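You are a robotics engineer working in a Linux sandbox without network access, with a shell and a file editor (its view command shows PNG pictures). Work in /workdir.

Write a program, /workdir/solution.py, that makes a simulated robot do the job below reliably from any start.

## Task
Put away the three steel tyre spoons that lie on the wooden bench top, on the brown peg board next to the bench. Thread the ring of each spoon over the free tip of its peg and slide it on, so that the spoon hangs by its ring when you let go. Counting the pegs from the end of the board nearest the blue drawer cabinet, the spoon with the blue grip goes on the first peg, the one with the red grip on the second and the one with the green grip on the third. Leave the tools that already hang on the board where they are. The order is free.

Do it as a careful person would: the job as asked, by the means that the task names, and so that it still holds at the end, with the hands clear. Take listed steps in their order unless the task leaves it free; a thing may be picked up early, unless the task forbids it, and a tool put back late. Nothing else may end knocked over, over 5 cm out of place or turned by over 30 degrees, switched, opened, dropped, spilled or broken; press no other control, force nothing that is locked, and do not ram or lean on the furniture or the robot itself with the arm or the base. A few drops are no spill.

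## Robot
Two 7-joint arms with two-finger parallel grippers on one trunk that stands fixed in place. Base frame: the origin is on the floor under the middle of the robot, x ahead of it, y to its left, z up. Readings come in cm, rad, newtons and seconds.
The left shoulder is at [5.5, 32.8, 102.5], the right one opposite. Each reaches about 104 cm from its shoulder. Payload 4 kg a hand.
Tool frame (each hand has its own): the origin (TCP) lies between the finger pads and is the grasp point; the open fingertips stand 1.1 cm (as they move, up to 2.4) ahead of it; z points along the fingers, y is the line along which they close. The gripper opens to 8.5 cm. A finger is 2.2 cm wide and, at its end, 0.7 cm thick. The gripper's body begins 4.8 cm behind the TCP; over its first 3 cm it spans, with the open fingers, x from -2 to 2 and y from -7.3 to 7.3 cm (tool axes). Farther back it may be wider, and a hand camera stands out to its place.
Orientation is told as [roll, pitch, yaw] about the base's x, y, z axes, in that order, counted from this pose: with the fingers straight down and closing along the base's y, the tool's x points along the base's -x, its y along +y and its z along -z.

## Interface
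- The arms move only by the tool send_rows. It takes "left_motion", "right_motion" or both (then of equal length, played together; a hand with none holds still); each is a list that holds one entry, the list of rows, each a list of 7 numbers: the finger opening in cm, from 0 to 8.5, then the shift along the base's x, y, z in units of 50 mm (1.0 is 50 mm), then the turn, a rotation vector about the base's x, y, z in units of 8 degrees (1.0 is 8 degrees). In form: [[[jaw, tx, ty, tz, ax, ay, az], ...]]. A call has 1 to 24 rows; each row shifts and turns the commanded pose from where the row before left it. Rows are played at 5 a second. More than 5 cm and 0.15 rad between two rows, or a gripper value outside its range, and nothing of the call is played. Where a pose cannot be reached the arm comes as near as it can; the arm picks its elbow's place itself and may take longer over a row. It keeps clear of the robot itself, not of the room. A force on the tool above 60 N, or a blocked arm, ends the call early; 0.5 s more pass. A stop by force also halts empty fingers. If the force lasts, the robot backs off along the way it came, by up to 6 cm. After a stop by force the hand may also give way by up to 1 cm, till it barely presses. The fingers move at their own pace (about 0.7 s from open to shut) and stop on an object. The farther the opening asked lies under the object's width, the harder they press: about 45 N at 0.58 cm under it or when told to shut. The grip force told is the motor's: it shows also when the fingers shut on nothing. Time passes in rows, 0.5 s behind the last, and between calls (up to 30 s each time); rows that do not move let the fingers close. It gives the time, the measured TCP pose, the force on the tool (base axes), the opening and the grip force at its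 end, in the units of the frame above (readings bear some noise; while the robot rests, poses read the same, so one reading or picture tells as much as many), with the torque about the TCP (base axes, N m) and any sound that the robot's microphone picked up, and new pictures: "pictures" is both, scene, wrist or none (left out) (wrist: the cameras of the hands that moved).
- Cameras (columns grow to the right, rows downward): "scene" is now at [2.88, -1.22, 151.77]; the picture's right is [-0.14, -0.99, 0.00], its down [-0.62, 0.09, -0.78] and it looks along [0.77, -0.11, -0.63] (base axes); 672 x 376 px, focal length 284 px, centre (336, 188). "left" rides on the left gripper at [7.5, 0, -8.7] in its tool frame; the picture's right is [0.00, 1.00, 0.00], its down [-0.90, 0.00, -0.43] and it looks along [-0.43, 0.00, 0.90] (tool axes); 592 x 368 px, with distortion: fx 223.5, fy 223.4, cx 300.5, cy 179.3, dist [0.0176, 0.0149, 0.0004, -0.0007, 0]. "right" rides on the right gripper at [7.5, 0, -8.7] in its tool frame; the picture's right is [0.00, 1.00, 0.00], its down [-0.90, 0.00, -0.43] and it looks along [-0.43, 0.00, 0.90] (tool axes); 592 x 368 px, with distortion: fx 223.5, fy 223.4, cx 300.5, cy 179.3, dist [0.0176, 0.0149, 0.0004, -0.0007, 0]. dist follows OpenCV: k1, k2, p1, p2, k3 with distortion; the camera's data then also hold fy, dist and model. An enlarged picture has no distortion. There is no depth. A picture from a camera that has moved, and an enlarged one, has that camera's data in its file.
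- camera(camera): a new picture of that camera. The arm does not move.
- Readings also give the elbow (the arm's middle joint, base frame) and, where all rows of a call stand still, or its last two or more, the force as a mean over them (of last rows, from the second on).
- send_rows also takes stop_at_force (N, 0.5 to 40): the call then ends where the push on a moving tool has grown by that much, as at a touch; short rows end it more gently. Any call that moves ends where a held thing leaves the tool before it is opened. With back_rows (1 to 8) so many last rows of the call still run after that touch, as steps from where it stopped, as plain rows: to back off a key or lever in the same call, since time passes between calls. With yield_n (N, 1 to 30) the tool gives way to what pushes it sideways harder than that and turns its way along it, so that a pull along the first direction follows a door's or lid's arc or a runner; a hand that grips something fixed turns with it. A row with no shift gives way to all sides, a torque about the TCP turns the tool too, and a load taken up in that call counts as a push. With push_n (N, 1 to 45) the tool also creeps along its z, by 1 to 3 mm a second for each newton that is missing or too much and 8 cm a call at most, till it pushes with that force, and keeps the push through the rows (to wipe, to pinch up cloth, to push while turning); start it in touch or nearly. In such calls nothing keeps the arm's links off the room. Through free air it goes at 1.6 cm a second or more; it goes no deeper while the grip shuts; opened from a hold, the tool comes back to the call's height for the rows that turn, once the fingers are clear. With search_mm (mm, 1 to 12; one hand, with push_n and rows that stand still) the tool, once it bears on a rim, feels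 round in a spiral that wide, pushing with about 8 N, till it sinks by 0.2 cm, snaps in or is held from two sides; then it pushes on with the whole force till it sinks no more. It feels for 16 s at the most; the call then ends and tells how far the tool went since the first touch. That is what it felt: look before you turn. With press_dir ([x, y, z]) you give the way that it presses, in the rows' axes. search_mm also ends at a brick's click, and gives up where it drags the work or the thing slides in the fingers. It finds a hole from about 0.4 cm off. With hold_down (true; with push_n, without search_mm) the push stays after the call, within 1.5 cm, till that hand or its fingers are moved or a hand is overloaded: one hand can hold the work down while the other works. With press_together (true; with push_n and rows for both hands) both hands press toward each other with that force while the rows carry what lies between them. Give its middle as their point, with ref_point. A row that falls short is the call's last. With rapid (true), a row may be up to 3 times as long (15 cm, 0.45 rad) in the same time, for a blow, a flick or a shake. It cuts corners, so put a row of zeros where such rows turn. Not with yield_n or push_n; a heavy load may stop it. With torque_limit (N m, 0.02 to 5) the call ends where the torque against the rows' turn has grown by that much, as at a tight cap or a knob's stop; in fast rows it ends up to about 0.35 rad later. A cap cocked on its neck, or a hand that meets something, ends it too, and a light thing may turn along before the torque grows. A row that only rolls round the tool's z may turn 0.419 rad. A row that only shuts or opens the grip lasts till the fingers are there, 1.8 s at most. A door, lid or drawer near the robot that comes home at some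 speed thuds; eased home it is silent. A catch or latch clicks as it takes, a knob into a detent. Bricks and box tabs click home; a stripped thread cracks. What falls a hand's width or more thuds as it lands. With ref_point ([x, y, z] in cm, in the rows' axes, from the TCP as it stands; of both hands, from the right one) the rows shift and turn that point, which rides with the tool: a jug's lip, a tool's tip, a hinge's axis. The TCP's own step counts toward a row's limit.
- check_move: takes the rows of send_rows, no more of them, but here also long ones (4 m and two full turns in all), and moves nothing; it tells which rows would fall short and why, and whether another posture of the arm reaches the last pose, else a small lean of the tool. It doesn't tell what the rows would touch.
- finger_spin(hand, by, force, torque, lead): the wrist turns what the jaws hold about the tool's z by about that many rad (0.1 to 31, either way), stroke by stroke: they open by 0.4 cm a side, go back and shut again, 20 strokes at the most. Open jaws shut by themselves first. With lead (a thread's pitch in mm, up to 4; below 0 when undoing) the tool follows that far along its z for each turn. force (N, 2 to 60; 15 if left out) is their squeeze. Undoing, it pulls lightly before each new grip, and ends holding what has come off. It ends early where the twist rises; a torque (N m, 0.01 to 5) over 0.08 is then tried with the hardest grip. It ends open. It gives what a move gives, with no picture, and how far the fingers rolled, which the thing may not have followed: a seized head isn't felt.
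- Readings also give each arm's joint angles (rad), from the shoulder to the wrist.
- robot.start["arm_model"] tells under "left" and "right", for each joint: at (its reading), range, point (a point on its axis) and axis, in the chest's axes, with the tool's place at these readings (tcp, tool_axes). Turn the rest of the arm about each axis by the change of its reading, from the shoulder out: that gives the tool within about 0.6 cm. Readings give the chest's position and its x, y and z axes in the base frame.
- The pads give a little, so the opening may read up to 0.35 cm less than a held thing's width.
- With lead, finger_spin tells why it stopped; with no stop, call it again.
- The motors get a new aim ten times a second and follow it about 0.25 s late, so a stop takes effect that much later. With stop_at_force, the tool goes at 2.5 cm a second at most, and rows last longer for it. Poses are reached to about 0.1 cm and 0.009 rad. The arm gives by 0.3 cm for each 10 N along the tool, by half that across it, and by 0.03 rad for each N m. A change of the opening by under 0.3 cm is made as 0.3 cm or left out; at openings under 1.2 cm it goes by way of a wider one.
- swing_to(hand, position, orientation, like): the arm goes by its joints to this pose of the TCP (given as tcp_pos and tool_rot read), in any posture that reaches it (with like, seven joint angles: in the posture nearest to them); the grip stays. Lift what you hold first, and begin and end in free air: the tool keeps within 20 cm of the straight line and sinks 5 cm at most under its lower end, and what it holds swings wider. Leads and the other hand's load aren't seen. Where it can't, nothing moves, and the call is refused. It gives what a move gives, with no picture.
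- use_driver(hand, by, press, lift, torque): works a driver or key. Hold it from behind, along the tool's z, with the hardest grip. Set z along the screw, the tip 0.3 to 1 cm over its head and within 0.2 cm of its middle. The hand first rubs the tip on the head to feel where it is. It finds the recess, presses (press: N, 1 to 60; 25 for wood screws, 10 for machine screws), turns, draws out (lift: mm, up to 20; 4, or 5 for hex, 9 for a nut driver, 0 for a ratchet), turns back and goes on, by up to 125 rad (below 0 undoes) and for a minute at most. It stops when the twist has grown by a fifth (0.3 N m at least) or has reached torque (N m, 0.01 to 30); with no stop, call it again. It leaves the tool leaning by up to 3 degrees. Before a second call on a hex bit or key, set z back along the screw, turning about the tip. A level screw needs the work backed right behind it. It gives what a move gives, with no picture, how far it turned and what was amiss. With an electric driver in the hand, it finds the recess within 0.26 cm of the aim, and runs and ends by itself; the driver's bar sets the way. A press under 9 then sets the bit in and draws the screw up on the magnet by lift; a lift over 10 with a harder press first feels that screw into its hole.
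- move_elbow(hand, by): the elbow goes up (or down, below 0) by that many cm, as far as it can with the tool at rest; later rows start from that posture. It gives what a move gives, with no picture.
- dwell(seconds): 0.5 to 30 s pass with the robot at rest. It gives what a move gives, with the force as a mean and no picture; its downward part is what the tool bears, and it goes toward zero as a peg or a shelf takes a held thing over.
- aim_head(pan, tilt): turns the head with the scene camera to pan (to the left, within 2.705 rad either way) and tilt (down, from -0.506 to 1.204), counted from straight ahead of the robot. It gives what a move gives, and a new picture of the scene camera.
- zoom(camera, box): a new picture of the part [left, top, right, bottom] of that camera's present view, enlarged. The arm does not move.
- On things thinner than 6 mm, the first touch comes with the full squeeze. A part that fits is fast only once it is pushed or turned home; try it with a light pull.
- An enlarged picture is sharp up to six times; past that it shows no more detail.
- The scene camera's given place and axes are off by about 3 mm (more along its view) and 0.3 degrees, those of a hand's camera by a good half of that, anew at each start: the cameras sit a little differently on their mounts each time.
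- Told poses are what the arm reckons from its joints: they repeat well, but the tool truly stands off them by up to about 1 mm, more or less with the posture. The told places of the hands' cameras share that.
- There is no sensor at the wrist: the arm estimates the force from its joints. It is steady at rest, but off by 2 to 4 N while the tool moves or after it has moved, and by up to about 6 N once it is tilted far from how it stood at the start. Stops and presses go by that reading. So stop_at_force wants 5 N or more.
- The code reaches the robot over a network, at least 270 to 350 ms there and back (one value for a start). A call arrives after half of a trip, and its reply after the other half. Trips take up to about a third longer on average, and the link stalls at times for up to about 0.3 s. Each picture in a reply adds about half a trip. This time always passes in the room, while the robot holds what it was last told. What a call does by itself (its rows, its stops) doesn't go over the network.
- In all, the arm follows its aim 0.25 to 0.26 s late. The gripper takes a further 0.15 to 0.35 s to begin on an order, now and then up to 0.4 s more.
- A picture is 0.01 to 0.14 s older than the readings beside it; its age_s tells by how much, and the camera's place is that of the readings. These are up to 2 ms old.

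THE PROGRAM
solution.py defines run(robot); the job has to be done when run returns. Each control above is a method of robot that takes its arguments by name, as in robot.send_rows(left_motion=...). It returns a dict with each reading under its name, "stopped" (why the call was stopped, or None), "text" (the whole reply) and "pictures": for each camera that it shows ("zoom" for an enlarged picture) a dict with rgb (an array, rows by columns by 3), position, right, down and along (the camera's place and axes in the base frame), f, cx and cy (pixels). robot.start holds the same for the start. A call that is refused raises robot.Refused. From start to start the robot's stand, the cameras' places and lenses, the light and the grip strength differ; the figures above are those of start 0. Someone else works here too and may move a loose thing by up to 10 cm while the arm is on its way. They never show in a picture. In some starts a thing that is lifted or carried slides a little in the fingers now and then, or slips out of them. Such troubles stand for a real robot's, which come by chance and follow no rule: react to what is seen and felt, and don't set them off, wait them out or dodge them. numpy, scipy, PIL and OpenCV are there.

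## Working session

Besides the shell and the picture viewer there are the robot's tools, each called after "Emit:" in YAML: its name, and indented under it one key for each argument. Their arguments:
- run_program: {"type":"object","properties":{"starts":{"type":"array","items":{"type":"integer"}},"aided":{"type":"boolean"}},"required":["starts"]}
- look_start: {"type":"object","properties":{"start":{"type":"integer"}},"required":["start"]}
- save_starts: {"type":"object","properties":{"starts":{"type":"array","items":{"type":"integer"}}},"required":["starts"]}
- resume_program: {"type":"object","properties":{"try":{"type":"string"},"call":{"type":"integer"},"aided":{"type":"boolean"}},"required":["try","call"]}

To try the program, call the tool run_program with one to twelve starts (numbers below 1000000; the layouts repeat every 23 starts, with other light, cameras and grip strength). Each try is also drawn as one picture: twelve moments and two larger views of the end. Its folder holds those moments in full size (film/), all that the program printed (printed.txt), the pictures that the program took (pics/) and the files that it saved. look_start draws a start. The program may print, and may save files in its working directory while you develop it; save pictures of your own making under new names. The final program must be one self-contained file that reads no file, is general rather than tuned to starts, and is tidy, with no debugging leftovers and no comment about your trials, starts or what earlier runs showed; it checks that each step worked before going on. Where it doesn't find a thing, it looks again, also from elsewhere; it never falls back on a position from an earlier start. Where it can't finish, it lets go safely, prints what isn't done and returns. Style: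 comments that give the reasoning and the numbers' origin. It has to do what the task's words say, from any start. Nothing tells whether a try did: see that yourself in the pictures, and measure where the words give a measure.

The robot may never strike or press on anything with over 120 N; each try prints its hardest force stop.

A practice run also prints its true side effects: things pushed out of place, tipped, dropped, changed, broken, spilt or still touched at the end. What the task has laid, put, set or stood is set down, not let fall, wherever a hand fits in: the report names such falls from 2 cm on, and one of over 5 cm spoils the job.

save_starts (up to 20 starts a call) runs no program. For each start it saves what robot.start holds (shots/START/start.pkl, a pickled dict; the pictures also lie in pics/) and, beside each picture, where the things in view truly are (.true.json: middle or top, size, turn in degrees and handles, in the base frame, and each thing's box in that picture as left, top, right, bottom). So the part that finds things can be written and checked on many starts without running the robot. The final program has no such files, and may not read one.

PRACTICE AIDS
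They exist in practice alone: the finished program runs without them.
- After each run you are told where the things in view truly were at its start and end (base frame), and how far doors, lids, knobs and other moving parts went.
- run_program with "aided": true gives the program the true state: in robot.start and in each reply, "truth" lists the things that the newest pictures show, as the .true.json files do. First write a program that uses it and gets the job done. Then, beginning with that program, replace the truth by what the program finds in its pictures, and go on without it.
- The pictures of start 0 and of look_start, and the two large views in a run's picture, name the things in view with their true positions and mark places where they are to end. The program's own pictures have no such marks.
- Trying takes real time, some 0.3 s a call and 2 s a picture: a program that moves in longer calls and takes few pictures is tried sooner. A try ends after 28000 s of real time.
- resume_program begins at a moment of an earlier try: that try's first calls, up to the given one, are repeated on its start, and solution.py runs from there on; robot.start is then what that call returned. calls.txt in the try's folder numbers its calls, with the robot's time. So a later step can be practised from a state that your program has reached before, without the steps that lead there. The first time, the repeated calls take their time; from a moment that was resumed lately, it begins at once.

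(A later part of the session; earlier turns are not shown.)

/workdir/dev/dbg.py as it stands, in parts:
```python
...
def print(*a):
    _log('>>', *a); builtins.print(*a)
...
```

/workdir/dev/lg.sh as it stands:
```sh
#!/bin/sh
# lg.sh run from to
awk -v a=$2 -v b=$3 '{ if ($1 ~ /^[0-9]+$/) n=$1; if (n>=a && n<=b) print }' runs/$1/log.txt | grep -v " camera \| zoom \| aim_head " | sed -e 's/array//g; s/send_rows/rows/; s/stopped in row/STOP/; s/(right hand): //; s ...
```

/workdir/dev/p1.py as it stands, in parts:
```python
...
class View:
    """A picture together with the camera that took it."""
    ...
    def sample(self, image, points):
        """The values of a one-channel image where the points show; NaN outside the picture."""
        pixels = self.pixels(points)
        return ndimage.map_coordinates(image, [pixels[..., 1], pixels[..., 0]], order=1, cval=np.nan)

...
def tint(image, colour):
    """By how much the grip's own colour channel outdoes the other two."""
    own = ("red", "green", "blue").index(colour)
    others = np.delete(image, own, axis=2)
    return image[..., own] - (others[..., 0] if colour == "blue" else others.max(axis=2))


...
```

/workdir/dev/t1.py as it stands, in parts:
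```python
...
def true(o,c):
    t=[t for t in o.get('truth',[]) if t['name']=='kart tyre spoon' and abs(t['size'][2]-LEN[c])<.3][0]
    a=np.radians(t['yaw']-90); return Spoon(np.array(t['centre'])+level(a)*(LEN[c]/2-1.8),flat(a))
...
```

```bash
cd /workdir && dev/lg.sh 013_start11 95 175 200
```

```text
95 swing_to r 192.6 [40.02, -37.99, 114.98] F [0.0, 0.1, -0.1] w 8.48 0.1 q [-0.07 0.07 0.1 1.46 -0.01 1.61 0.17] 
96 rows r 196.3 [32.83, -3.5, 100.6] F [0.0, 0.3, 0.1] w 4.2 0.0 q [ 0.64 0.27 -0.24 1.69 0.06 1.2 -2.45] 
 lying green (([ 33.06, -11.92, 86.18]), ([-0., -1., 0.]))
98 rows r 201.9 [33.12, -3.76, 90.01] F [-0.6, 1.4, -1.2] w 4.2 0.1 q [ 0.64 0.41 -0.23 1.88 0.12 0.87 -2.51] 
 still_there [] -> ('ring', ([ 33.07, -11.9 , 86.16]), 'u', ([-0., -1., 0.]))
100 rows r 203.7 [33.1, -3.73, 89.28] F [-0.4, 1.9, -0.6] w 4.2 0.1 q [ 0.65 0.41 -0.23 1.89 0.12 0.84 -2.52] 
101 rows r 206.3 [33.09, -3.75, 88.2] F [-1.9, 0.4, 0.7] w 4.2 0.7 q [ 0.65 0.43 -0.22 1.91 0.13 0.81 -2.52] STOP 9 the force on the tool changed by as much as was asked; the commanded pose now l 
102 rows r 207.5 [33.1, -3.72, 88.42] F [-1.4, 1.1, 0.6] w 4.2 0.1 q [ 0.65 0.43 -0.22 1.91 0.13 0.82 -2.52] 
 still_there [] -> ('ring', ([ 33.08, -11.91, 86.15]), 'u', ([-0., -1., 0.]))
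104 rows r 210.2 [33.09, -3.73, 88.4] F [-1.7, 1.0, 0.7] w 2.39 35.9 q [ 0.65 0.43 -0.22 1.91 0.12 0.82 -2.52] 
105 rows r 211.8 [33.1, -3.74, 92.45] F [-0.1, 0.6, -1.8] w 2.39 35.7 q [ 0.65 0.36 -0.23 1.85 0.11 0.94 -2.5 ] 
106 rows r 216.8 [46.46, 8.36, 92.38] F [-0.8, -0.5, -2.3] w 2.39 35.6 q [ 0.46 0.84 -0.73 1.16 0.54 1.32 -0.36] 
107 rows r 220.0 [46.46, 8.21, 101.17] F [-0.6, 0.1, -0.1] w 0.0 29.2 q [ 0.7 0.35 -0.13 1.69 0.11 0.58 -0.09] STOP 6 the held thing left the tool; the commanded pose is now the measured one ['heard: 
>> green spoon: a move was stopped (STOP 6 the held thing left the tool; the commanded pose is now the measured one)
108 rows r 222.0 [46.44, 8.21, 101.15] F [-0.5, -0.1, 0.7] w 4.24 0.0 q [ 0.7 0.35 -0.13 1.69 0.11 0.58 -0.09] 
109 rows r 226.0 [39.99, -37.98, 115.08] F [-1.2, 0.4, 0.2] w 4.24 0.1 q [ 0.12 0.07 0.3 1.46 -0.02 1.62 0.18] 
 lying green (([53.1 , 15.4 , 86.71]), ([0.7 , 0.71, 0. ]))
 locate ['green'] -> ('ring', ([53.1 , 15.4 , 86.71]), 'u', ([0.7 , 0.71, 0. ]))
 best_hold [] -> 8.2
112 rows r 232.5 [47.37, 9.61, 100.57] F [0.7, 1.7, 0.3] w 4.24 0.1 q [ 0.77 0.73 -0.07 0.91 0.05 1.5 -0.04] 
 lying green (([52.84, 15.05, 86.18]), ([0.7 , 0.71, 0. ]))
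114 rows r 238.1 [47.04, 9.15, 90.08] F [-1.0, 0.7, -0.7] w 4.24 0.1 q [ 0.76 0.78 -0.08 1.16 0.06 1.2 -0.05] 
 still_there [] -> ('ring', ([52.89, 15.02, 86.17]), 'u', ([0.7 , 0.71, 0. ]))
116 rows r 239.9 [47.15, 9.26, 89.32] F [-1.8, 1.1, -0.8] w 4.24 0.1 q [ 0.75 0.79 -0.08 1.17 0.06 1.18 -0.04] 
117 rows r 242.7 [47.16, 9.2, 88.21] F [-2.3, -0.2, 0.9] w 4.24 0.4 q [ 0.75 0.8 -0.08 1.19 0.06 1.15 -0.04] STOP 10 the force on the tool changed by as much as was asked; the commanded pose now 
118 rows r 243.9 [47.15, 9.25, 88.37] F [-2.0, -0.6, 0.2] w 4.24 0.0 q [ 0.76 0.8 -0.08 1.18 0.07 1.16 -0.05] 
 still_there [] -> ('ring', ([52.88, 15.03, 86.14]), 'u', ([0.7 , 0.71, 0. ]))
120 rows r 246.5 [47.14, 9.26, 88.41] F [-2.3, 0.0, 0.8] w 2.39 35.3 q [ 0.76 0.8 -0.08 1.18 0.06 1.16 -0.05] 
121 rows r 248.1 [47.13, 9.29, 92.48] F [-0.4, -0.2, -2.5] w 2.39 36.0 q [ 0.76 0.76 -0.08 1.12 0.06 1.26 -0.04] 
122 rows r 249.4 [46.42, 8.17, 92.32] F [-0.6, 0.2, -2.7] w 2.39 35.5 q [ 0.75 0.73 -0.09 1.18 0.06 1.23 -0.04] 
123 rows r 254.0 [46.46, 8.3, 132.08] F [-2.1, -0.5, 1.4] w 0.0 28.0 q [ 0.93 -0.05 0.12 2.03 -0.04 -0.41 0.04] STOP 18 the held thing left the tool; the commanded pose is now the measured one ['heard
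>> green spoon: a move was stopped (STOP 18 the held thing left the tool; the commanded pose is now the measured one)
124 rows r 256.2 [46.49, 8.3, 132.07] F [-2.1, -0.5, 1.1] w 4.24 0.1 q [ 0.93 -0.05 0.13 2.03 -0.04 -0.41 0.04] 
125 rows r 260.4 [39.92, -38.12, 115.03] F [-0.2, 0.8, -0.7] w 4.24 0.0 q [-0.27 0.07 -0.12 1.45 0.01 1.62 0.15] 
 lying green (([58.81, 41.01, 86.73]), ([0.22, 0.98, 0. ]))
 locate ['green'] -> ('ring', ([58.81, 41.01, 86.73]), 'u', ([0.22, 0.98, 0. ]))
 best_hold [] -> None
 best_hold [2.0] -> None
 best_hold [2.0] -> 15.0
128 rows l 266.4 [55.53, 26.29, 103.62] F [-0.2, 0.8, 0.8] w 4.24 0.0 q [ 0.06 0.47 -0.13 1.27 0.06 1.4 -1.53] 
 lying green (([58.34, 40.69, 86.89]), ([0.21, 0.98, 0. ]))
130 rows l 273.0 [55.19, 26.07, 90.74] F [1.1, 1.6, 1.4] w 4.24 0.1 q [ 0.07 0.58 -0.1 1.54 0.07 1.03 -1.55] 
 still_there [] -> ('ring', ([58.4 , 40.7 , 86.84]), 'u', ([0.21, 0.98, 0. ]))
132 rows l 274.8 [55.23, 26.07, 89.91] F [-0.1, -0.1, 1.9] w 4.24 0.0 q [ 0.07 0.59 -0.1 1.55 0.07 1.01 -1.55] 
133 rows l 278.2 [55.27, 26.04, 88.17] F [0.6, 0.4, 3.6] w 4.24 0.3 q [ 0.08 0.61 -0.1 1.57 0.07 0.96 -1.55] STOP 13 (left hand): the force on the tool changed by as much as was asked; the commanded p
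134 rows l 279.5 [55.26, 26.04, 88.37] F [0.5, 0.5, 1.9] w 4.24 0.1 q [ 0.08 0.61 -0.1 1.57 0.07 0.97 -1.55] 
 still_there [] -> ('ring', ([58.38, 40.67, 86.73]), 'u', ([0.21, 0.98, 0. ]))
136 rows l 282.2 [55.25, 26.03, 88.37] F [0.8, 0.4, 2.3] w 2.2 35.9 q [ 0.08 0.61 -0.1 1.57 0.07 0.97 -1.55] 
137 rows l 283.6 [55.3, 26.03, 89.92] F [1.7, 0.5, -2.4] w 2.2 35.8 q [ 0.07 0.59 -0.1 1.54 0.06 1.01 -1.55] 
138 rows l 287.5 [41.47, 3.47, 90.82] F [2.1, 1.4, -1.3] w 2.2 35.9 q [ 0.5 0.52 -0.28 1.66 0.16 0.99 -1.63] 
139 rows l 289.0 [41.49, 3.43, 89.19] F [1.3, 0.1, -0.2] w 2.2 36.2 q [ 0.51 0.54 -0.27 1.68 0.17 0.94 -1.64] 
140 rows l 291.4 [41.55, 3.44, 88.39] F [0.4, 0.3, 0.0] w 2.2 35.8 q [ 0.51 0.55 -0.27 1.7 0.18 0.92 -1.64] STOP 8 (left hand): the force on the tool changed by as much as was asked; the commanded pos
141 rows l 293.2 [41.53, 3.51, 88.41] F [0.8, 0.7, 2.4] w 4.24 0.0 q [ 0.51 0.55 -0.27 1.7 0.18 0.92 -1.64] 
142 rows l 294.7 [41.48, 3.49, 92.41] F [1.1, 0.3, -1.2] w 4.24 0.1 q [ 0.51 0.5 -0.28 1.64 0.15 1.03 -1.62] 
143 rows l 296.5 [41.54, 3.51, 101.39] F [1.2, 1.2, -0.6] w 4.24 0.0 q [ 0.51 0.42 -0.28 1.45 0.12 1.3 -1.58] 
144 rows l 300.7 [25.97, 52.0, 114.84] F [0.7, -0.8, 1.2] w 4.24 0.0 q [-0.21 -0.12 0.48 1.63 0.05 1.62 0.68] 
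145 swing_to l 302.8 [26.0, 52.04, 114.99] F [0.5, 0.4, 1.3] w 4.24 0.1 q [-0.65 -0.09 0.1 1.61 0.01 1.62 0.75] 
 lying green (([52.17, 14.27, 86.72]), ([0.71, 0.71, 0. ]))
 locate ['green'] -> ('ring', ([52.17, 14.27, 86.72]), 'u', ([0.71, 0.71, 0. ]))
 best_hold [] -> 8.2
148 rows r 309.0 [46.39, 8.46, 100.57] F [-0.8, -0.6, -1.5] w 4.24 0.0 q [ 0.61 0.73 -0.44 0.99 0.29 1.48 -0.18] 
 lying green (([51.91, 13.96, 86.2 ]), ([0.71, 0.71, 0. ]))
150 rows r 314.7 [46.13, 8.16, 90.13] F [0.0, 0.9, 0.2] w 4.24 0.1 q [ 0.58 0.79 -0.44 1.22 0.33 1.2 -0.23] 
 still_there [] -> ('ring', ([51.95, 13.92, 86.15]), 'u', ([0.71, 0.71, 0. ]))
152 rows r 316.6 [46.13, 8.14, 89.23] F [0.4, 0.2, 0.0] w 4.24 0.0 q [ 0.58 0.8 -0.44 1.23 0.33 1.18 -0.24] 
153 rows r 319.4 [46.09, 8.08, 88.19] F [1.3, -1.5, 0.5] w 4.24 0.4 q [ 0.58 0.81 -0.43 1.25 0.34 1.15 -0.24] STOP 10 the force on the tool changed by as much as was asked; the commanded pose now 
154 rows r 320.8 [46.22, 8.11, 88.4] F [1.3, -1.2, -1.1] w 4.24 0.1 q [ 0.58 0.81 -0.43 1.24 0.34 1.16 -0.24] 
 still_there [] -> ('ring', ([51.95, 13.92, 86.19]), 'u', ([0.71, 0.71, 0. ]))
156 rows r 323.8 [46.21, 8.1, 88.37] F [1.8, -0.8, -1.0] w 2.39 35.8 q [ 0.58 0.81 -0.43 1.24 0.34 1.16 -0.24] 
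157 rows r 325.5 [46.2, 8.1, 92.46] F [-0.4, 1.3, -3.7] w 2.39 36.0 q [ 0.58 0.77 -0.44 1.18 0.32 1.25 -0.22] 
158 rows r 326.7 [46.38, 8.31, 92.26] F [0.4, 1.1, -3.0] w 2.39 35.4 q [ 0.58 0.78 -0.44 1.16 0.32 1.26 -0.22] 
159 rows r 331.7 [46.43, 8.29, 132.07] F [-1.1, 0.0, -4.0] w 2.39 35.5 q [ 1.54 -0.09 0.69 2.05 -0.16 -0.42 0.2 ] 
 in_hand [ 8.17 -0.16 2.31] tilt -0.5 creep 0.03
161 rows r 336.0 [50.14, -40.08, 132.12] F [-2.1, -1.2, -2.3] w 2.39 36.1 q [ 0.78 -0.6 0.63 2.27 -0.7 -0.35 1.02] 
162 rows r 339.3 [66.84, -54.1, 130.29] F [-1.0, 0.3, -3.3] w 2.39 35.8 q [ 1.52 -0.77 1.44 1.85 -0.32 -0.26 1.08] 
 in_hand [ 8.23 -0.13 2.13] tilt 0.1 creep -0.06
164 rows r 341.9 [72.84, -54.06, 130.42] F [-1.9, -0.1, -2.8] w 2.39 35.4 q [ 1.72 -0.76 1.61 1.69 -0.33 -0.24 1.08] 
 in_hand [ 8.22 -0.11 2.33] tilt -0.4 creep 0.06
 ring_miss [] -> [ 0.08 -0.05 0.07]
166 rows r 345.3 [76.82, -54.18, 129.77] F [-1.0, -1.3, -2.8] w 2.39 36.0 q [ 1.85 -0.8 1.69 1.59 -0.31 -0.24 1.09] 
 in_hand [ 7.69 -0.12 2.31] tilt -0.3 creep 0.06
 ring_miss [] -> [-0.59 0.06 0.01]
168 rows r 348.2 [79.41, -54.1, 130.2] F [-1.7, 0.5, -3.1] w 2.39 35.6 q [ 1.93 -0.79 1.76 1.51 -0.33 -0.21 1.1 ] 
169 rows r 351.5 [79.38, -54.14, 129.4] F [-0.8, -0.4, 0.6] w 2.39 35.6 q [ 1.93 -0.83 1.73 1.52 -0.36 -0.24 1.17] STOP 13 the force on the tool changed by as much as was asked; the commanded pose now
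 in_hand [ 7.66 -0.13 2.27] tilt -0.4 creep 0.02
 ring_miss [] -> [0.03 0. 0.01]
171 rows r 354.8 [79.38, -54.15, 129.27] F [-1.0, -0.3, 0.2] w 4.24 0.1 q [ 1.93 -0.83 1.73 1.53 -0.36 -0.24 1.17] 
172 rows r 356.7 [75.41, -54.17, 129.33] F [-1.1, 0.1, -1.1] w 4.24 0.0 q [ 1.8 -0.81 1.64 1.65 -0.34 -0.27 1.14] 
173 rows r 358.7 [69.05, -53.99, 131.01] F [-0.6, -0.8, -0.2] w 8.53 0.0 q [ 1.59 -0.75 1.5 1.78 -0.35 -0.25 1.09] 
 hangs ['green'] -> True
175 rows r 361.9 [50.05, -40.03, 131.93] F [-1.5, -1.1, -1.7] w 8.53 0.0 q [ 0.77 -0.6 0.62 2.27 -0.7 -0.34 1.01] 
```

```bash
cd /workdir && cat dev/kin.py dev/t1.py dev/slips.py; python3 - <<'E'
import pickle,json
s=pickle.load(open('shots/0/start.pkl','rb'))
print(s['arm_model']['right']['range'])
import glob
for st in (0,1,2):
    f=glob.glob(f'shots/{st}/pics/*scene.true.json')[0]
    d=json.load(open(f))
    print(st)
    for t in (d if isinstance(d,list) else d.get('things',d)):
        s=json.dumps(t)
        if 'drawer' not in s: print('  ',s[:220])
E
```

```text
import numpy as np, pickle
from scipy.spatial.transform import Rotation as Rot
from scipy.optimize import least_squares
S=pickle.load(open('/workdir/shots/0/start.pkl','rb'))
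CH=np.array([0,0,102.48])
def fk(hand,q,full=False):
    m=S['arm_model'][hand]
    R=np.eye(3); t=np.zeros(3); pts=[]
    for a,p,q0,qi in zip(m['axis'],m['point'],m['at'],q):
        a=np.array(a)/np.linalg.norm(a); p=np.array(p)
        pts.append(R@p+t+CH)
        Ri=Rot.from_rotvec(a*(qi-q0)).as_matrix()
        t=t+R@(p-Ri@p); R=R@Ri
    P=R@np.array(m['tcp'])+t+CH; T=R@np.array(m['tool_axes']).T
    return (P,T,pts) if full else (P,T)
def ik(hand,P,T,q0,w=0.01):
    m=S['arm_model'][hand]; lo,hi=np.array(m['range']).T
    def r(q):
        p,t=fk(hand,q)
        return np.r_[p-P,30*Rot.from_matrix(t@T.T).as_rotvec(),w*(q-q0)]
    s=least_squares(r,np.clip(q0,lo+1e-3,hi-1e-3),bounds=(lo,hi))
    return s.x,np.linalg.norm(s.fun[:6])
R0=np.diag([-1.,1,-1])
def rpy(r,p,y): return Rot.from_euler('xyz',[r,p,y]).as_matrix()@R0
import pickle,glob,numpy as np,sys,time
sys.path.insert(0,'/workdir/dev')
from p1 import *
from lib0 import from_rpy
LEN={'blue':26.3,'red':23.8,'green':31.3}
def true(o,c):
    t=[t for t in o.get('truth',[]) if t['name']=='kart tyre spoon' and abs(t['size'][2]-LEN[c])<.3][0]
    a=np.radians(t['yaw']-90); return Spoon(np.array(t['centre'])+level(a)*(LEN[c]/2-1.8),flat(a))
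def rep(n,E):
    E=np.array(E); print(n,len(E),'\n mean',E.mean(0),'\n min ',E.min(0),'\n max ',E.max(0))
for st,cam,H in [('bench','scene',(70,100)),('bench','scene',(86.5,86.5)),('hover','right',(80,93)),('low','right',(86.5,86.5)),('grip','right',(86.5,86.5))]:
    E=[];t0=time.time()
    for d in sorted(glob.glob('runs/00[45]_*')):
        for c in LEN:
            for f in glob.glob(d+('/01_*.pkl' if st=='bench' else f'/*{c}_{st}.pkl')):
                o=pickle.load(open(f,'rb')); v=View(o['pictures'][cam]); T=true(o,c)
                s=find_spoon(v,c,H)
                if s is None: print('none',f,c); continue
                s2,sup=fit_spoon(v,c,s,np.array([1,1,3 if H[0]!=H[1] else .3,.01,.01,.2]))
                e=lambda s:np.r_[T.axes.T@(s.ring-T.ring),np.degrees(wrap(heading_of(s.axes[:,0])-heading_of(T.axes[:,0])))]
                E.append(np.r_[e(s),steel_contrast(v,s),steel_contrast(v,Spoon(s.ring-s.axes[:,0]*13.9,s.axes@np.diag([-1,-1,1]))),e(s2),list(sup.values())])
    rep((st,H,round((time.time()-t0)/len(E),2)),E)
import re,sys,glob,numpy as np
for d in sys.argv[1:]:
    out=[];last=None;t=z=0
    for l in open(d+'/log.txt'):
        m=re.match(r'(\d+) (\w+) (\w) ([\d.]+) \[(.*?)\] F \[(.*?)\] w ([\d.]+) ([\d.]+)',l)
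        if m:
            t=float(m[4]); p=[float(x) for x in m[5].split(',')]; w=float(m[7]); g=float(m[8])
            if 1.5<w<2.8 and g>10 and last is None: last=np.array([np.nan]*3); t0=t; out.append(f'\n   grip t={t:.0f} {g:.0f}N:')
            if 'left the tool' in l: out.append(f'OUT(+{t-t0:.0f}s z={p[2]:.0f})')
            if w>3 or w<0.3: last=None
        if 'in_hand' in l:
            v=[float(x) for x in re.findall(r'-?\d+\.\d*',l)]
            cur=np.array([v[0],v[2],v[3] if 'tilt' in l else -np.degrees(np.arcsin(v[5]))])
            if last is None: continue
            if np.isnan(last[0]) or abs(cur[0]-last[0])>0.17 or abs(cur[2]-last[2])>2.0:
                out.append(f'(+{t-t0:.0f}s z={p[2]:.0f}: x{cur[0]:.2f} z{cur[1]:.2f} t{cur[2]:.0f})')
            last=cur
    print(d,' '.join(out))
[[-3.05433, 3.05433], [-2.19911, 2.19911], [-3.05433, 3.05433], [0.03491, 2.53073], [-3.05433, 3.05433], [-2.04204, 2.04204], [-3.05433, 3.05433]]
0
   {"name": "kart tyre spoon", "centre": [33.0, -3.1, 86.5], "size": [3.6, 1.0, 31.3], "yaw": 0.0, "tilt": 89, "foot_top_z": [85.7, 87.2], "box": [256, 309, 393, 344]}
   {"name": "third peg", "top": [80.9, -59.1, 138.3], "size": [0.6, 4.4], "yaw": -90.0}
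   {"name": "kart tyre spoon", "centre": [40.9, 17.0, 86.5], "size": [3.6, 1.0, 23.8], "yaw": 90.0, "tilt": 90, "foot_top_z": [86.0, 87.0], "box": [225, 264, 250, 361]}
   {"name": "second peg", "top": [80.9, -50.5, 138.3], "size": [0.6, 4.4], "yaw": -90.0}
   {"name": "kart tyre spoon", "centre": [48.6, -8.0, 86.5], "size": [3.6, 1.0, 26.3], "yaw": 90.0, "tilt": 90, "foot_top_z": [86.0, 87.0], "box": [325, 229, 351, 313]}
   {"name": "first peg", "top": [80.9, -41.9, 138.3], "size": [0.6, 4.4], "yaw": -90.0}
   {"name": "shop rag", "centre": [40.8, 35.2, 86.1], "corners": [[30.8, 25.5, 86.1], [50.7, 24.8, 86.1], [51.3, 44.5, 86.1], [31.4, 45.2, 86.1]], "top_z": 86.3, "own_corners": [[50.7, 24.8, 86.1], [51.3, 44.5, 86.1], [31.4
1
   {"name": "kart tyre spoon", "centre": [28.0, 1.9, 86.5], "size": [3.6, 1.0, 31.3], "yaw": 0.0, "tilt": 89, "foot_top_z": [85.7, 87.2], "box": [223, 277, 334, 336]}
   {"name": "kart tyre spoon", "centre": [35.9, 22.0, 86.5], "size": [3.6, 1.0, 23.8], "yaw": 90.0, "tilt": 90, "foot_top_z": [86.0, 87.0], "box": [196, 270, 212, 360]}
   {"name": "second peg", "top": [75.9, -45.5, 138.3], "size": [0.6, 4.4], "yaw": -90.0}
   {"name": "kart tyre spoon", "centre": [43.6, -3.0, 86.5], "size": [3.6, 1.0, 26.3], "yaw": 90.0, "tilt": 90, "foot_top_z": [86.0, 87.0], "box": [272, 223, 300, 290]}
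   {"name": "first peg", "top": [75.9, -36.9, 138.3], "size": [0.6, 4.4], "yaw": -90.0}
   {"name": "shop rag", "centre": [35.8, 40.2, 86.1], "corners": [[25.8, 30.5, 86.1], [45.7, 29.8, 86.1], [46.3, 49.5, 86.1], [26.4, 50.2, 86.1]], "top_z": 86.3, "own_corners": [[45.7, 29.8, 86.1], [46.3, 49.5, 86.1], [26.4
   {"name": "wheel bolt", "centre": [69.8, 45.4, 97.8], "size": [1.8, 2.1, 4.4], "yaw": -90.0, "tilt": 0, "foot_top_z": [95.6, 100.0]}
   {"name": "wheel stud", "centre": [69.9, 17.1, 98.1], "size": [2.2, 2.2, 5.0], "yaw": -83.0, "tilt": 0, "foot_top_z": [95.6, 100.6]}
2
   {"name": "kart tyre spoon", "centre": [33.0, 1.9, 86.5], "size": [3.6, 1.0, 31.3], "yaw": 0.0, "tilt": 89, "foot_top_z": [85.7, 87.2], "box": [256, 285, 368, 309]}
   {"name": "third peg", "top": [80.9, -54.1, 138.3], "size": [0.6, 4.4], "yaw": -90.0}
   {"name": "kart tyre spoon", "centre": [40.9, 22.0, 86.5], "size": [3.6, 1.0, 23.8], "yaw": 90.0, "tilt": 90, "foot_top_z": [86.0, 87.0], "box": [230, 244, 256, 321]}
   {"name": "second peg", "top": [80.9, -45.5, 138.3], "size": [0.6, 4.4], "yaw": -90.0}
   {"name": "kart tyre spoon", "centre": [48.6, -3.0, 86.5], "size": [3.6, 1.0, 26.3], "yaw": 90.0, "tilt": 90, "foot_top_z": [86.0, 87.0], "box": [319, 218, 335, 287]}
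   {"name": "first peg", "top": [80.9, -36.9, 138.3], "size": [0.6, 4.4], "yaw": -90.0}
   {"name": "shop rag", "centre": [40.8, 40.2, 86.1], "corners": [[30.8, 30.5, 86.1], [50.7, 29.8, 86.1], [51.3, 49.5, 86.1], [31.4, 50.2, 86.1]], "top_z": 86.3, "own_corners": [[50.7, 29.8, 86.1], [51.3, 49.5, 86.1], [31.4
```

```bash
cd /workdir && cat > dev/t3.py <<'E'
import pickle,glob,json,numpy as np,sys
sys.path.insert(0,'/workdir/dev')
from p1 import *
np.set_printoptions(precision=2,suppress=True,linewidth=170)
for st in range(0,32):
    s=pickle.load(open(f'shots/{st}/start.pkl','rb'))
    v=View(s['pictures']['scene'])
    d=json.load(open(glob.glob(f'shots/{st}/pics/*scene.true.json')[0]))
    d=d if isinstance(d,list) else d.get('things',d)
    g=[t for t in d if t['name']=='kart tyre spoon' and t['size'][2]>31]
    r=[t for t in d if t['name']=='shop rag']
    if not g or not r: continue
    c=np.array(g[0]['centre']); ring=c+np.array([0,-(31.3/2-1.8),0])
    P=np.array([ring+[0,a,0.5] for a in np.linspace(4.5,9.5,8)])
    # snap
    best=max(([dx,0,0] for dx in np.linspace(-1.5,1.5,13)),key=lambda o:np.nanmean(v.sample(tint(v.log,'green'),P+o)))
    P=P+best
    Q=np.array(r[0]['centre'])+np.array([[a,b,0] for a in (-5,0,5) for b in (-5,0,5)])
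    f=lambda P:np.array([np.nanmedian(v.sample(v.rgb[...,k],P)) for k in range(3)])
    L=lambda c:np.log(c+10)
    a,b=f(P),f(Q); w=f(P+[6,0,0])
    print(st,a.round(),b.round(),w.round(),'G-R %.2f %.2f  G-B %.2f %.2f  B-R %.2f %.2f'%(L(a)[1]-L(a)[0],L(b)[1]-L(b)[0],L(a)[1]-L(a)[2],L(b)[1]-L(b)[2],L(a)[2]-L(a)[0],L(b)[2]-L(b)[0]))
E
python3 dev/t3.py 2>/dev/null
```

```text
0 [ 92. 139.  89.] [ 81. 127.  80.] [187. 167. 148.] G-R 0.39 0.41  G-B 0.41 0.42  B-R -0.02 -0.01
1 [ 91. 124.  79.] [63. 89. 55.] [173. 158. 148.] G-R 0.28 0.31  G-B 0.40 0.42  B-R -0.12 -0.11
2 [ 81. 120.  78.] [ 78. 121.  80.] [143. 116.  96.] G-R 0.36 0.39  G-B 0.39 0.37  B-R -0.04 0.02
3 [ 88. 125.  83.] [62. 93. 59.] [164. 149. 139.] G-R 0.33 0.36  G-B 0.38 0.40  B-R -0.05 -0.05
4 [ 76. 108.  71.] [62. 95. 59.] [156. 140. 126.] G-R 0.32 0.37  G-B 0.38 0.42  B-R -0.07 -0.05
5 [ 94. 136.  79.] [ 80. 117.  68.] [153. 125.  95.] G-R 0.34 0.35  G-B 0.49 0.49  B-R -0.15 -0.14
6 [ 96. 140.  94.] [ 74. 109.  71.] [140. 117.  99.] G-R 0.34 0.35  G-B 0.37 0.39  B-R -0.02 -0.04
7 [ 70. 112.  76.] [ 69. 110.  77.] [143. 123. 111.] G-R 0.42 0.42  G-B 0.35 0.33  B-R 0.07 0.09
8 [64. 96. 61.] [61. 92. 61.] [142. 123. 107.] G-R 0.36 0.36  G-B 0.41 0.36  B-R -0.04 0.00
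9 [103. 143.  97.] [ 83. 124.  79.] [164. 139. 120.] G-R 0.30 0.37  G-B 0.35 0.41  B-R -0.05 -0.05
10 [109. 156.  99.] [ 83. 124.  75.] [159. 130. 106.] G-R 0.33 0.36  G-B 0.42 0.45  B-R -0.09 -0.09
11 [ 87. 128.  86.] [ 78. 114.  76.] [137. 102.  80.] G-R 0.36 0.35  G-B 0.36 0.37  B-R -0.00 -0.02
12 [ 70. 112.  72.] [ 63. 102.  66.] [161. 146. 131.] G-R 0.43 0.43  G-B 0.40 0.38  B-R 0.03 0.05
13 [ 77. 110.  70.] [58. 86. 54.] [111.  88.  69.] G-R 0.32 0.34  G-B 0.41 0.42  B-R -0.08 -0.07
14 [ 97. 138.  85.] [ 80. 119.  71.] [152. 123.  95.] G-R 0.32 0.36  G-B 0.45 0.46  B-R -0.13 -0.10
15 [ 83. 127.  82.] [ 77. 118.  77.] [148. 125. 106.] G-R 0.39 0.38  G-B 0.39 0.38  B-R -0.01 -0.00
16 [ 68. 103.  63.] [63. 96. 61.] [120.  98.  79.] G-R 0.37 0.37  G-B 0.44 0.40  B-R -0.07 -0.03
17 [ 65. 104.  67.] [ 68. 112.  75.] [180. 177. 172.] G-R 0.42 0.44  G-B 0.39 0.35  B-R 0.03 0.09
18 [ 77. 113.  66.] [ 69. 105.  63.] [161. 141. 125.] G-R 0.35 0.38  G-B 0.48 0.46  B-R -0.14 -0.08
19 [ 87. 131.  86.] [ 80. 123.  80.] [175. 156. 140.] G-R 0.37 0.39  G-B 0.39 0.38  B-R -0.02 0.00
20 [ 62. 101.  68.] [ 67. 107.  74.] [128. 107.  93.] G-R 0.43 0.42  G-B 0.36 0.33  B-R 0.07 0.09
21 [ 84. 126.  78.] [ 71. 107.  67.] [145. 121.  97.] G-R 0.37 0.37  G-B 0.43 0.42  B-R -0.06 -0.05
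22 [ 71. 102.  60.] [68. 98. 60.] [127.  93.  65.] G-R 0.32 0.33  G-B 0.47 0.43  B-R -0.15 -0.11
23 [ 77. 121.  79.] [ 85. 131.  89.] [199. 180. 167.] G-R 0.41 0.39  G-B 0.39 0.35  B-R 0.02 0.04
24 [ 62. 100.  63.] [ 62. 101.  67.] [128. 108.  92.] G-R 0.42 0.43  G-B 0.40 0.37  B-R 0.02 0.06
25 [ 70. 112.  75.] [ 65. 108.  72.] [132. 118. 104.] G-R 0.43 0.45  G-B 0.36 0.36  B-R 0.07 0.09
26 [ 70. 104.  68.] [ 67. 102.  68.] [181. 166. 158.] G-R 0.36 0.37  G-B 0.38 0.36  B-R -0.02 0.01
27 [ 94. 131.  84.] [ 72. 107.  66.] [184. 168. 155.] G-R 0.31 0.35  G-B 0.40 0.44  B-R -0.10 -0.09
28 [ 73. 113.  70.] [ 81. 124.  82.] [151. 119.  94.] G-R 0.39 0.39  G-B 0.43 0.37  B-R -0.03 0.02
29 [ 73. 114.  73.] [ 69. 108.  71.] [138. 106.  84.] G-R 0.41 0.39  G-B 0.40 0.37  B-R 0.01 0.02
30 [ 92. 133.  86.] [ 67. 101.  63.] [139. 118. 101.] G-R 0.34 0.36  G-B 0.40 0.42  B-R -0.06 -0.06
31 [ 90. 135.  84.] [ 79. 116.  72.] [143. 109.  77.] G-R 0.37 0.35  G-B 0.43 0.42  B-R -0.06 -0.07
```

```bash
cd /workdir && ls runs/013_start4/*.pkl | tr '\n' ' ' | sed 's/runs\/013_start4\///g'; python3 - <<'E'
import pickle,cv2,numpy as np
ims=[]
for n,c in ((185,'scene'),(186,'zoom'),(188,'left'),(190,'left')):
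    o=pickle.load(open(f'runs/013_start4/{n:03d}.pkl','rb')); im=o['pictures'][c]['rgb']; ims.append(cv2.resize(im,(672,376)))
cv2.imwrite('/tmp/a.png',np.vstack([np.hstack(ims[:2]),np.hstack(ims[2:])])[...,::-1])
E
```

```text
004.pkl 005.pkl 006.pkl 007.pkl 008.pkl 009.pkl 010.pkl 013.pkl 015.pkl 017.pkl 019.pkl 021.pkl 023.pkl 025.pkl 027.pkl 029.pkl 030.pkl 033.pkl 035.pkl 039.pkl 047.pkl 048.pkl 050.pkl 052.pkl 055.pkl 056.pkl 058.pkl 060.pkl 064.pkl 074.pkl 075.pkl 077.pkl 079.pkl 083.pkl 088.pkl 091.pkl 093.pkl 095.pkl 098.pkl 102.pkl 104.pkl 105.pkl 108.pkl 110.pkl 114.pkl 121.pkl 122.pkl 124.pkl 126.pkl 130.pkl 138.pkl 139.pkl 141.pkl 143.pkl 147.pkl 152.pkl 155.pkl 157.pkl 159.pkl 162.pkl 166.pkl 168.pkl 169.pkl 172.pkl 174.pkl 178.pkl 185.pkl 186.pkl 188.pkl 190.pkl 194.pkl 204.pkl 205.pkl 207.pkl 209.pkl 213.pkl 218.pkl 221.pkl 223.pkl 225.pkl 228.pkl 232.pkl 235.pkl 237.pkl 239.pkl 
```

View /tmp/a.png

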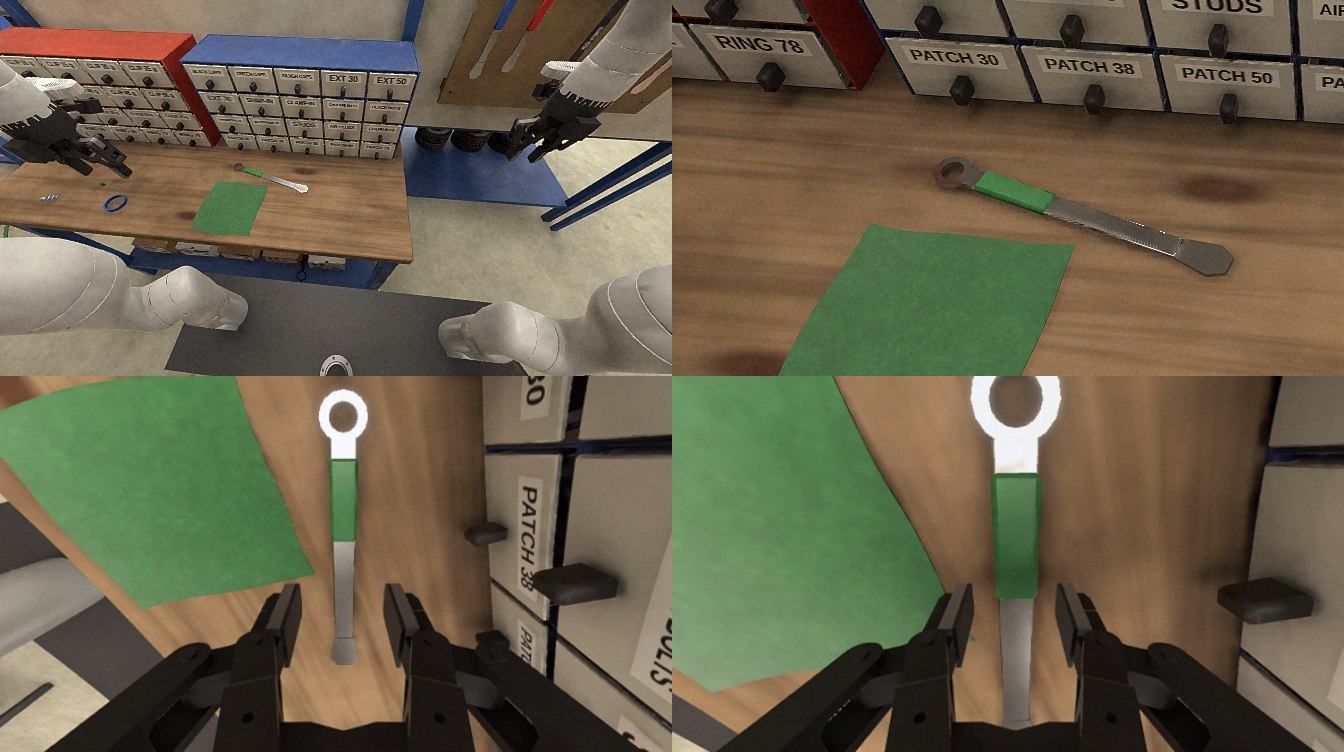

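```bash
cd /workdir
python3 - <<'E'
import pickle,cv2,numpy as np
ims=[]
for r,ns in (('013_start4',(88,152,218)),('013_start11',(0,))):
  for n in ns:
    if n==0:
        import glob,re
        L=open(f'runs/{r}/log.txt').read().split('\n')
        ns2=[int(L[i-1].split()[0]) for i,l in enumerate(L) if 'in_hand' in l and '132.' in L[i-1]]
        for n in ns2:
            ims.append(pickle.load(open(f'runs/{r}/{n:03d}.pkl','rb'))['pictures']['right']['rgb'])
    else:
        ims.append(pickle.load(open(f'runs/{r}/{n:03d}.pkl','rb'))['pictures']['right']['rgb'])
ims=[cv2.resize(i,(444,276)) for i in ims[:6]]
cv2.imwrite('/tmp/a.png',np.vstack([np.hstack(ims[:3]),np.hstack(ims[3:])])[...,::-1])
E
```

```text
Traceback (most recent call last):
  File "<stdin>", line 14, in <module>
ValueError: all the input array dimensions except for the concatenation axis must match exactly, but along dimension 1, the array at index 0 has size 1332 and the array at index 1 has size 888
```

View /tmp/a.png

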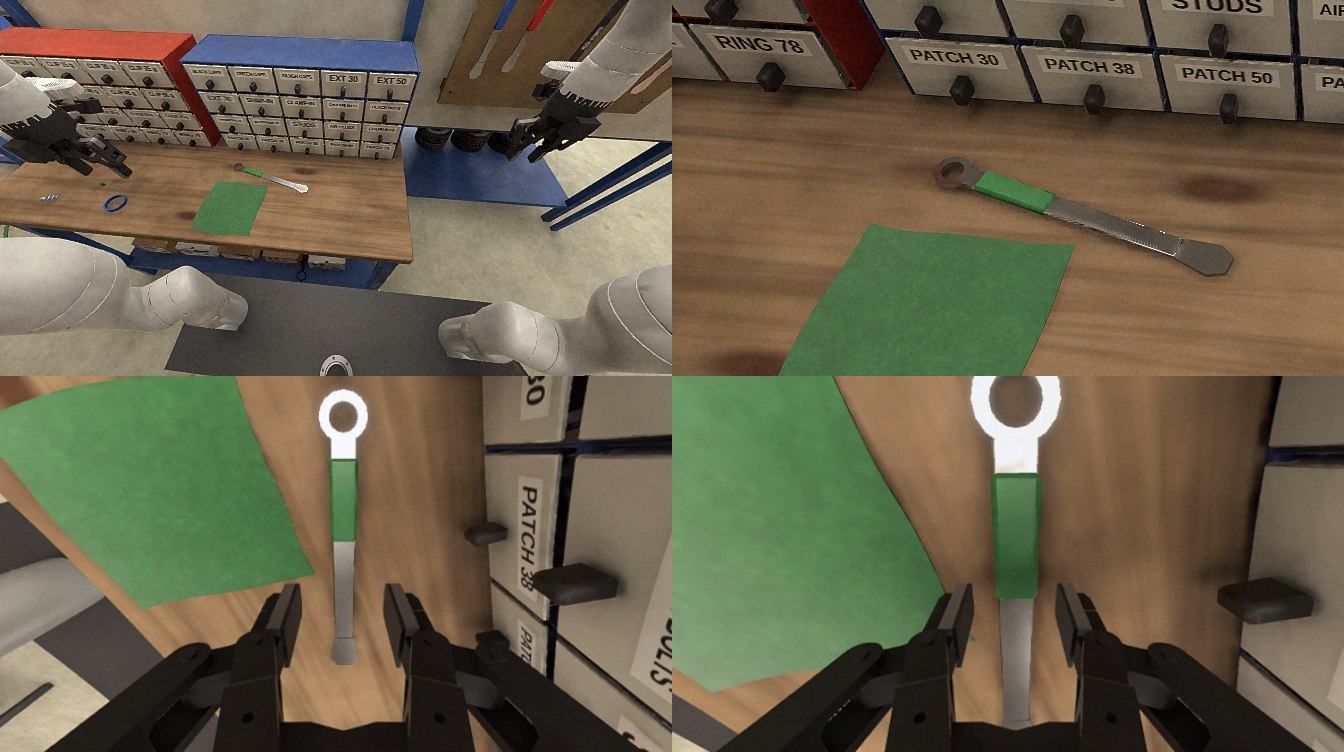

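```bash
cd /workdir && python3 - <<'E'
import pickle,cv2,numpy as np
ims=[pickle.load(open(f'runs/013_start4/{n:03d}.pkl','rb'))['pictures']['right']['rgb'] for n in (88,152,218)]
ims=[cv2.resize(i,(444,276)) for i in ims]
cv2.imwrite('/tmp/b.png',np.hstack(ims)[...,::-1])
E
```

```text
(no output)
```

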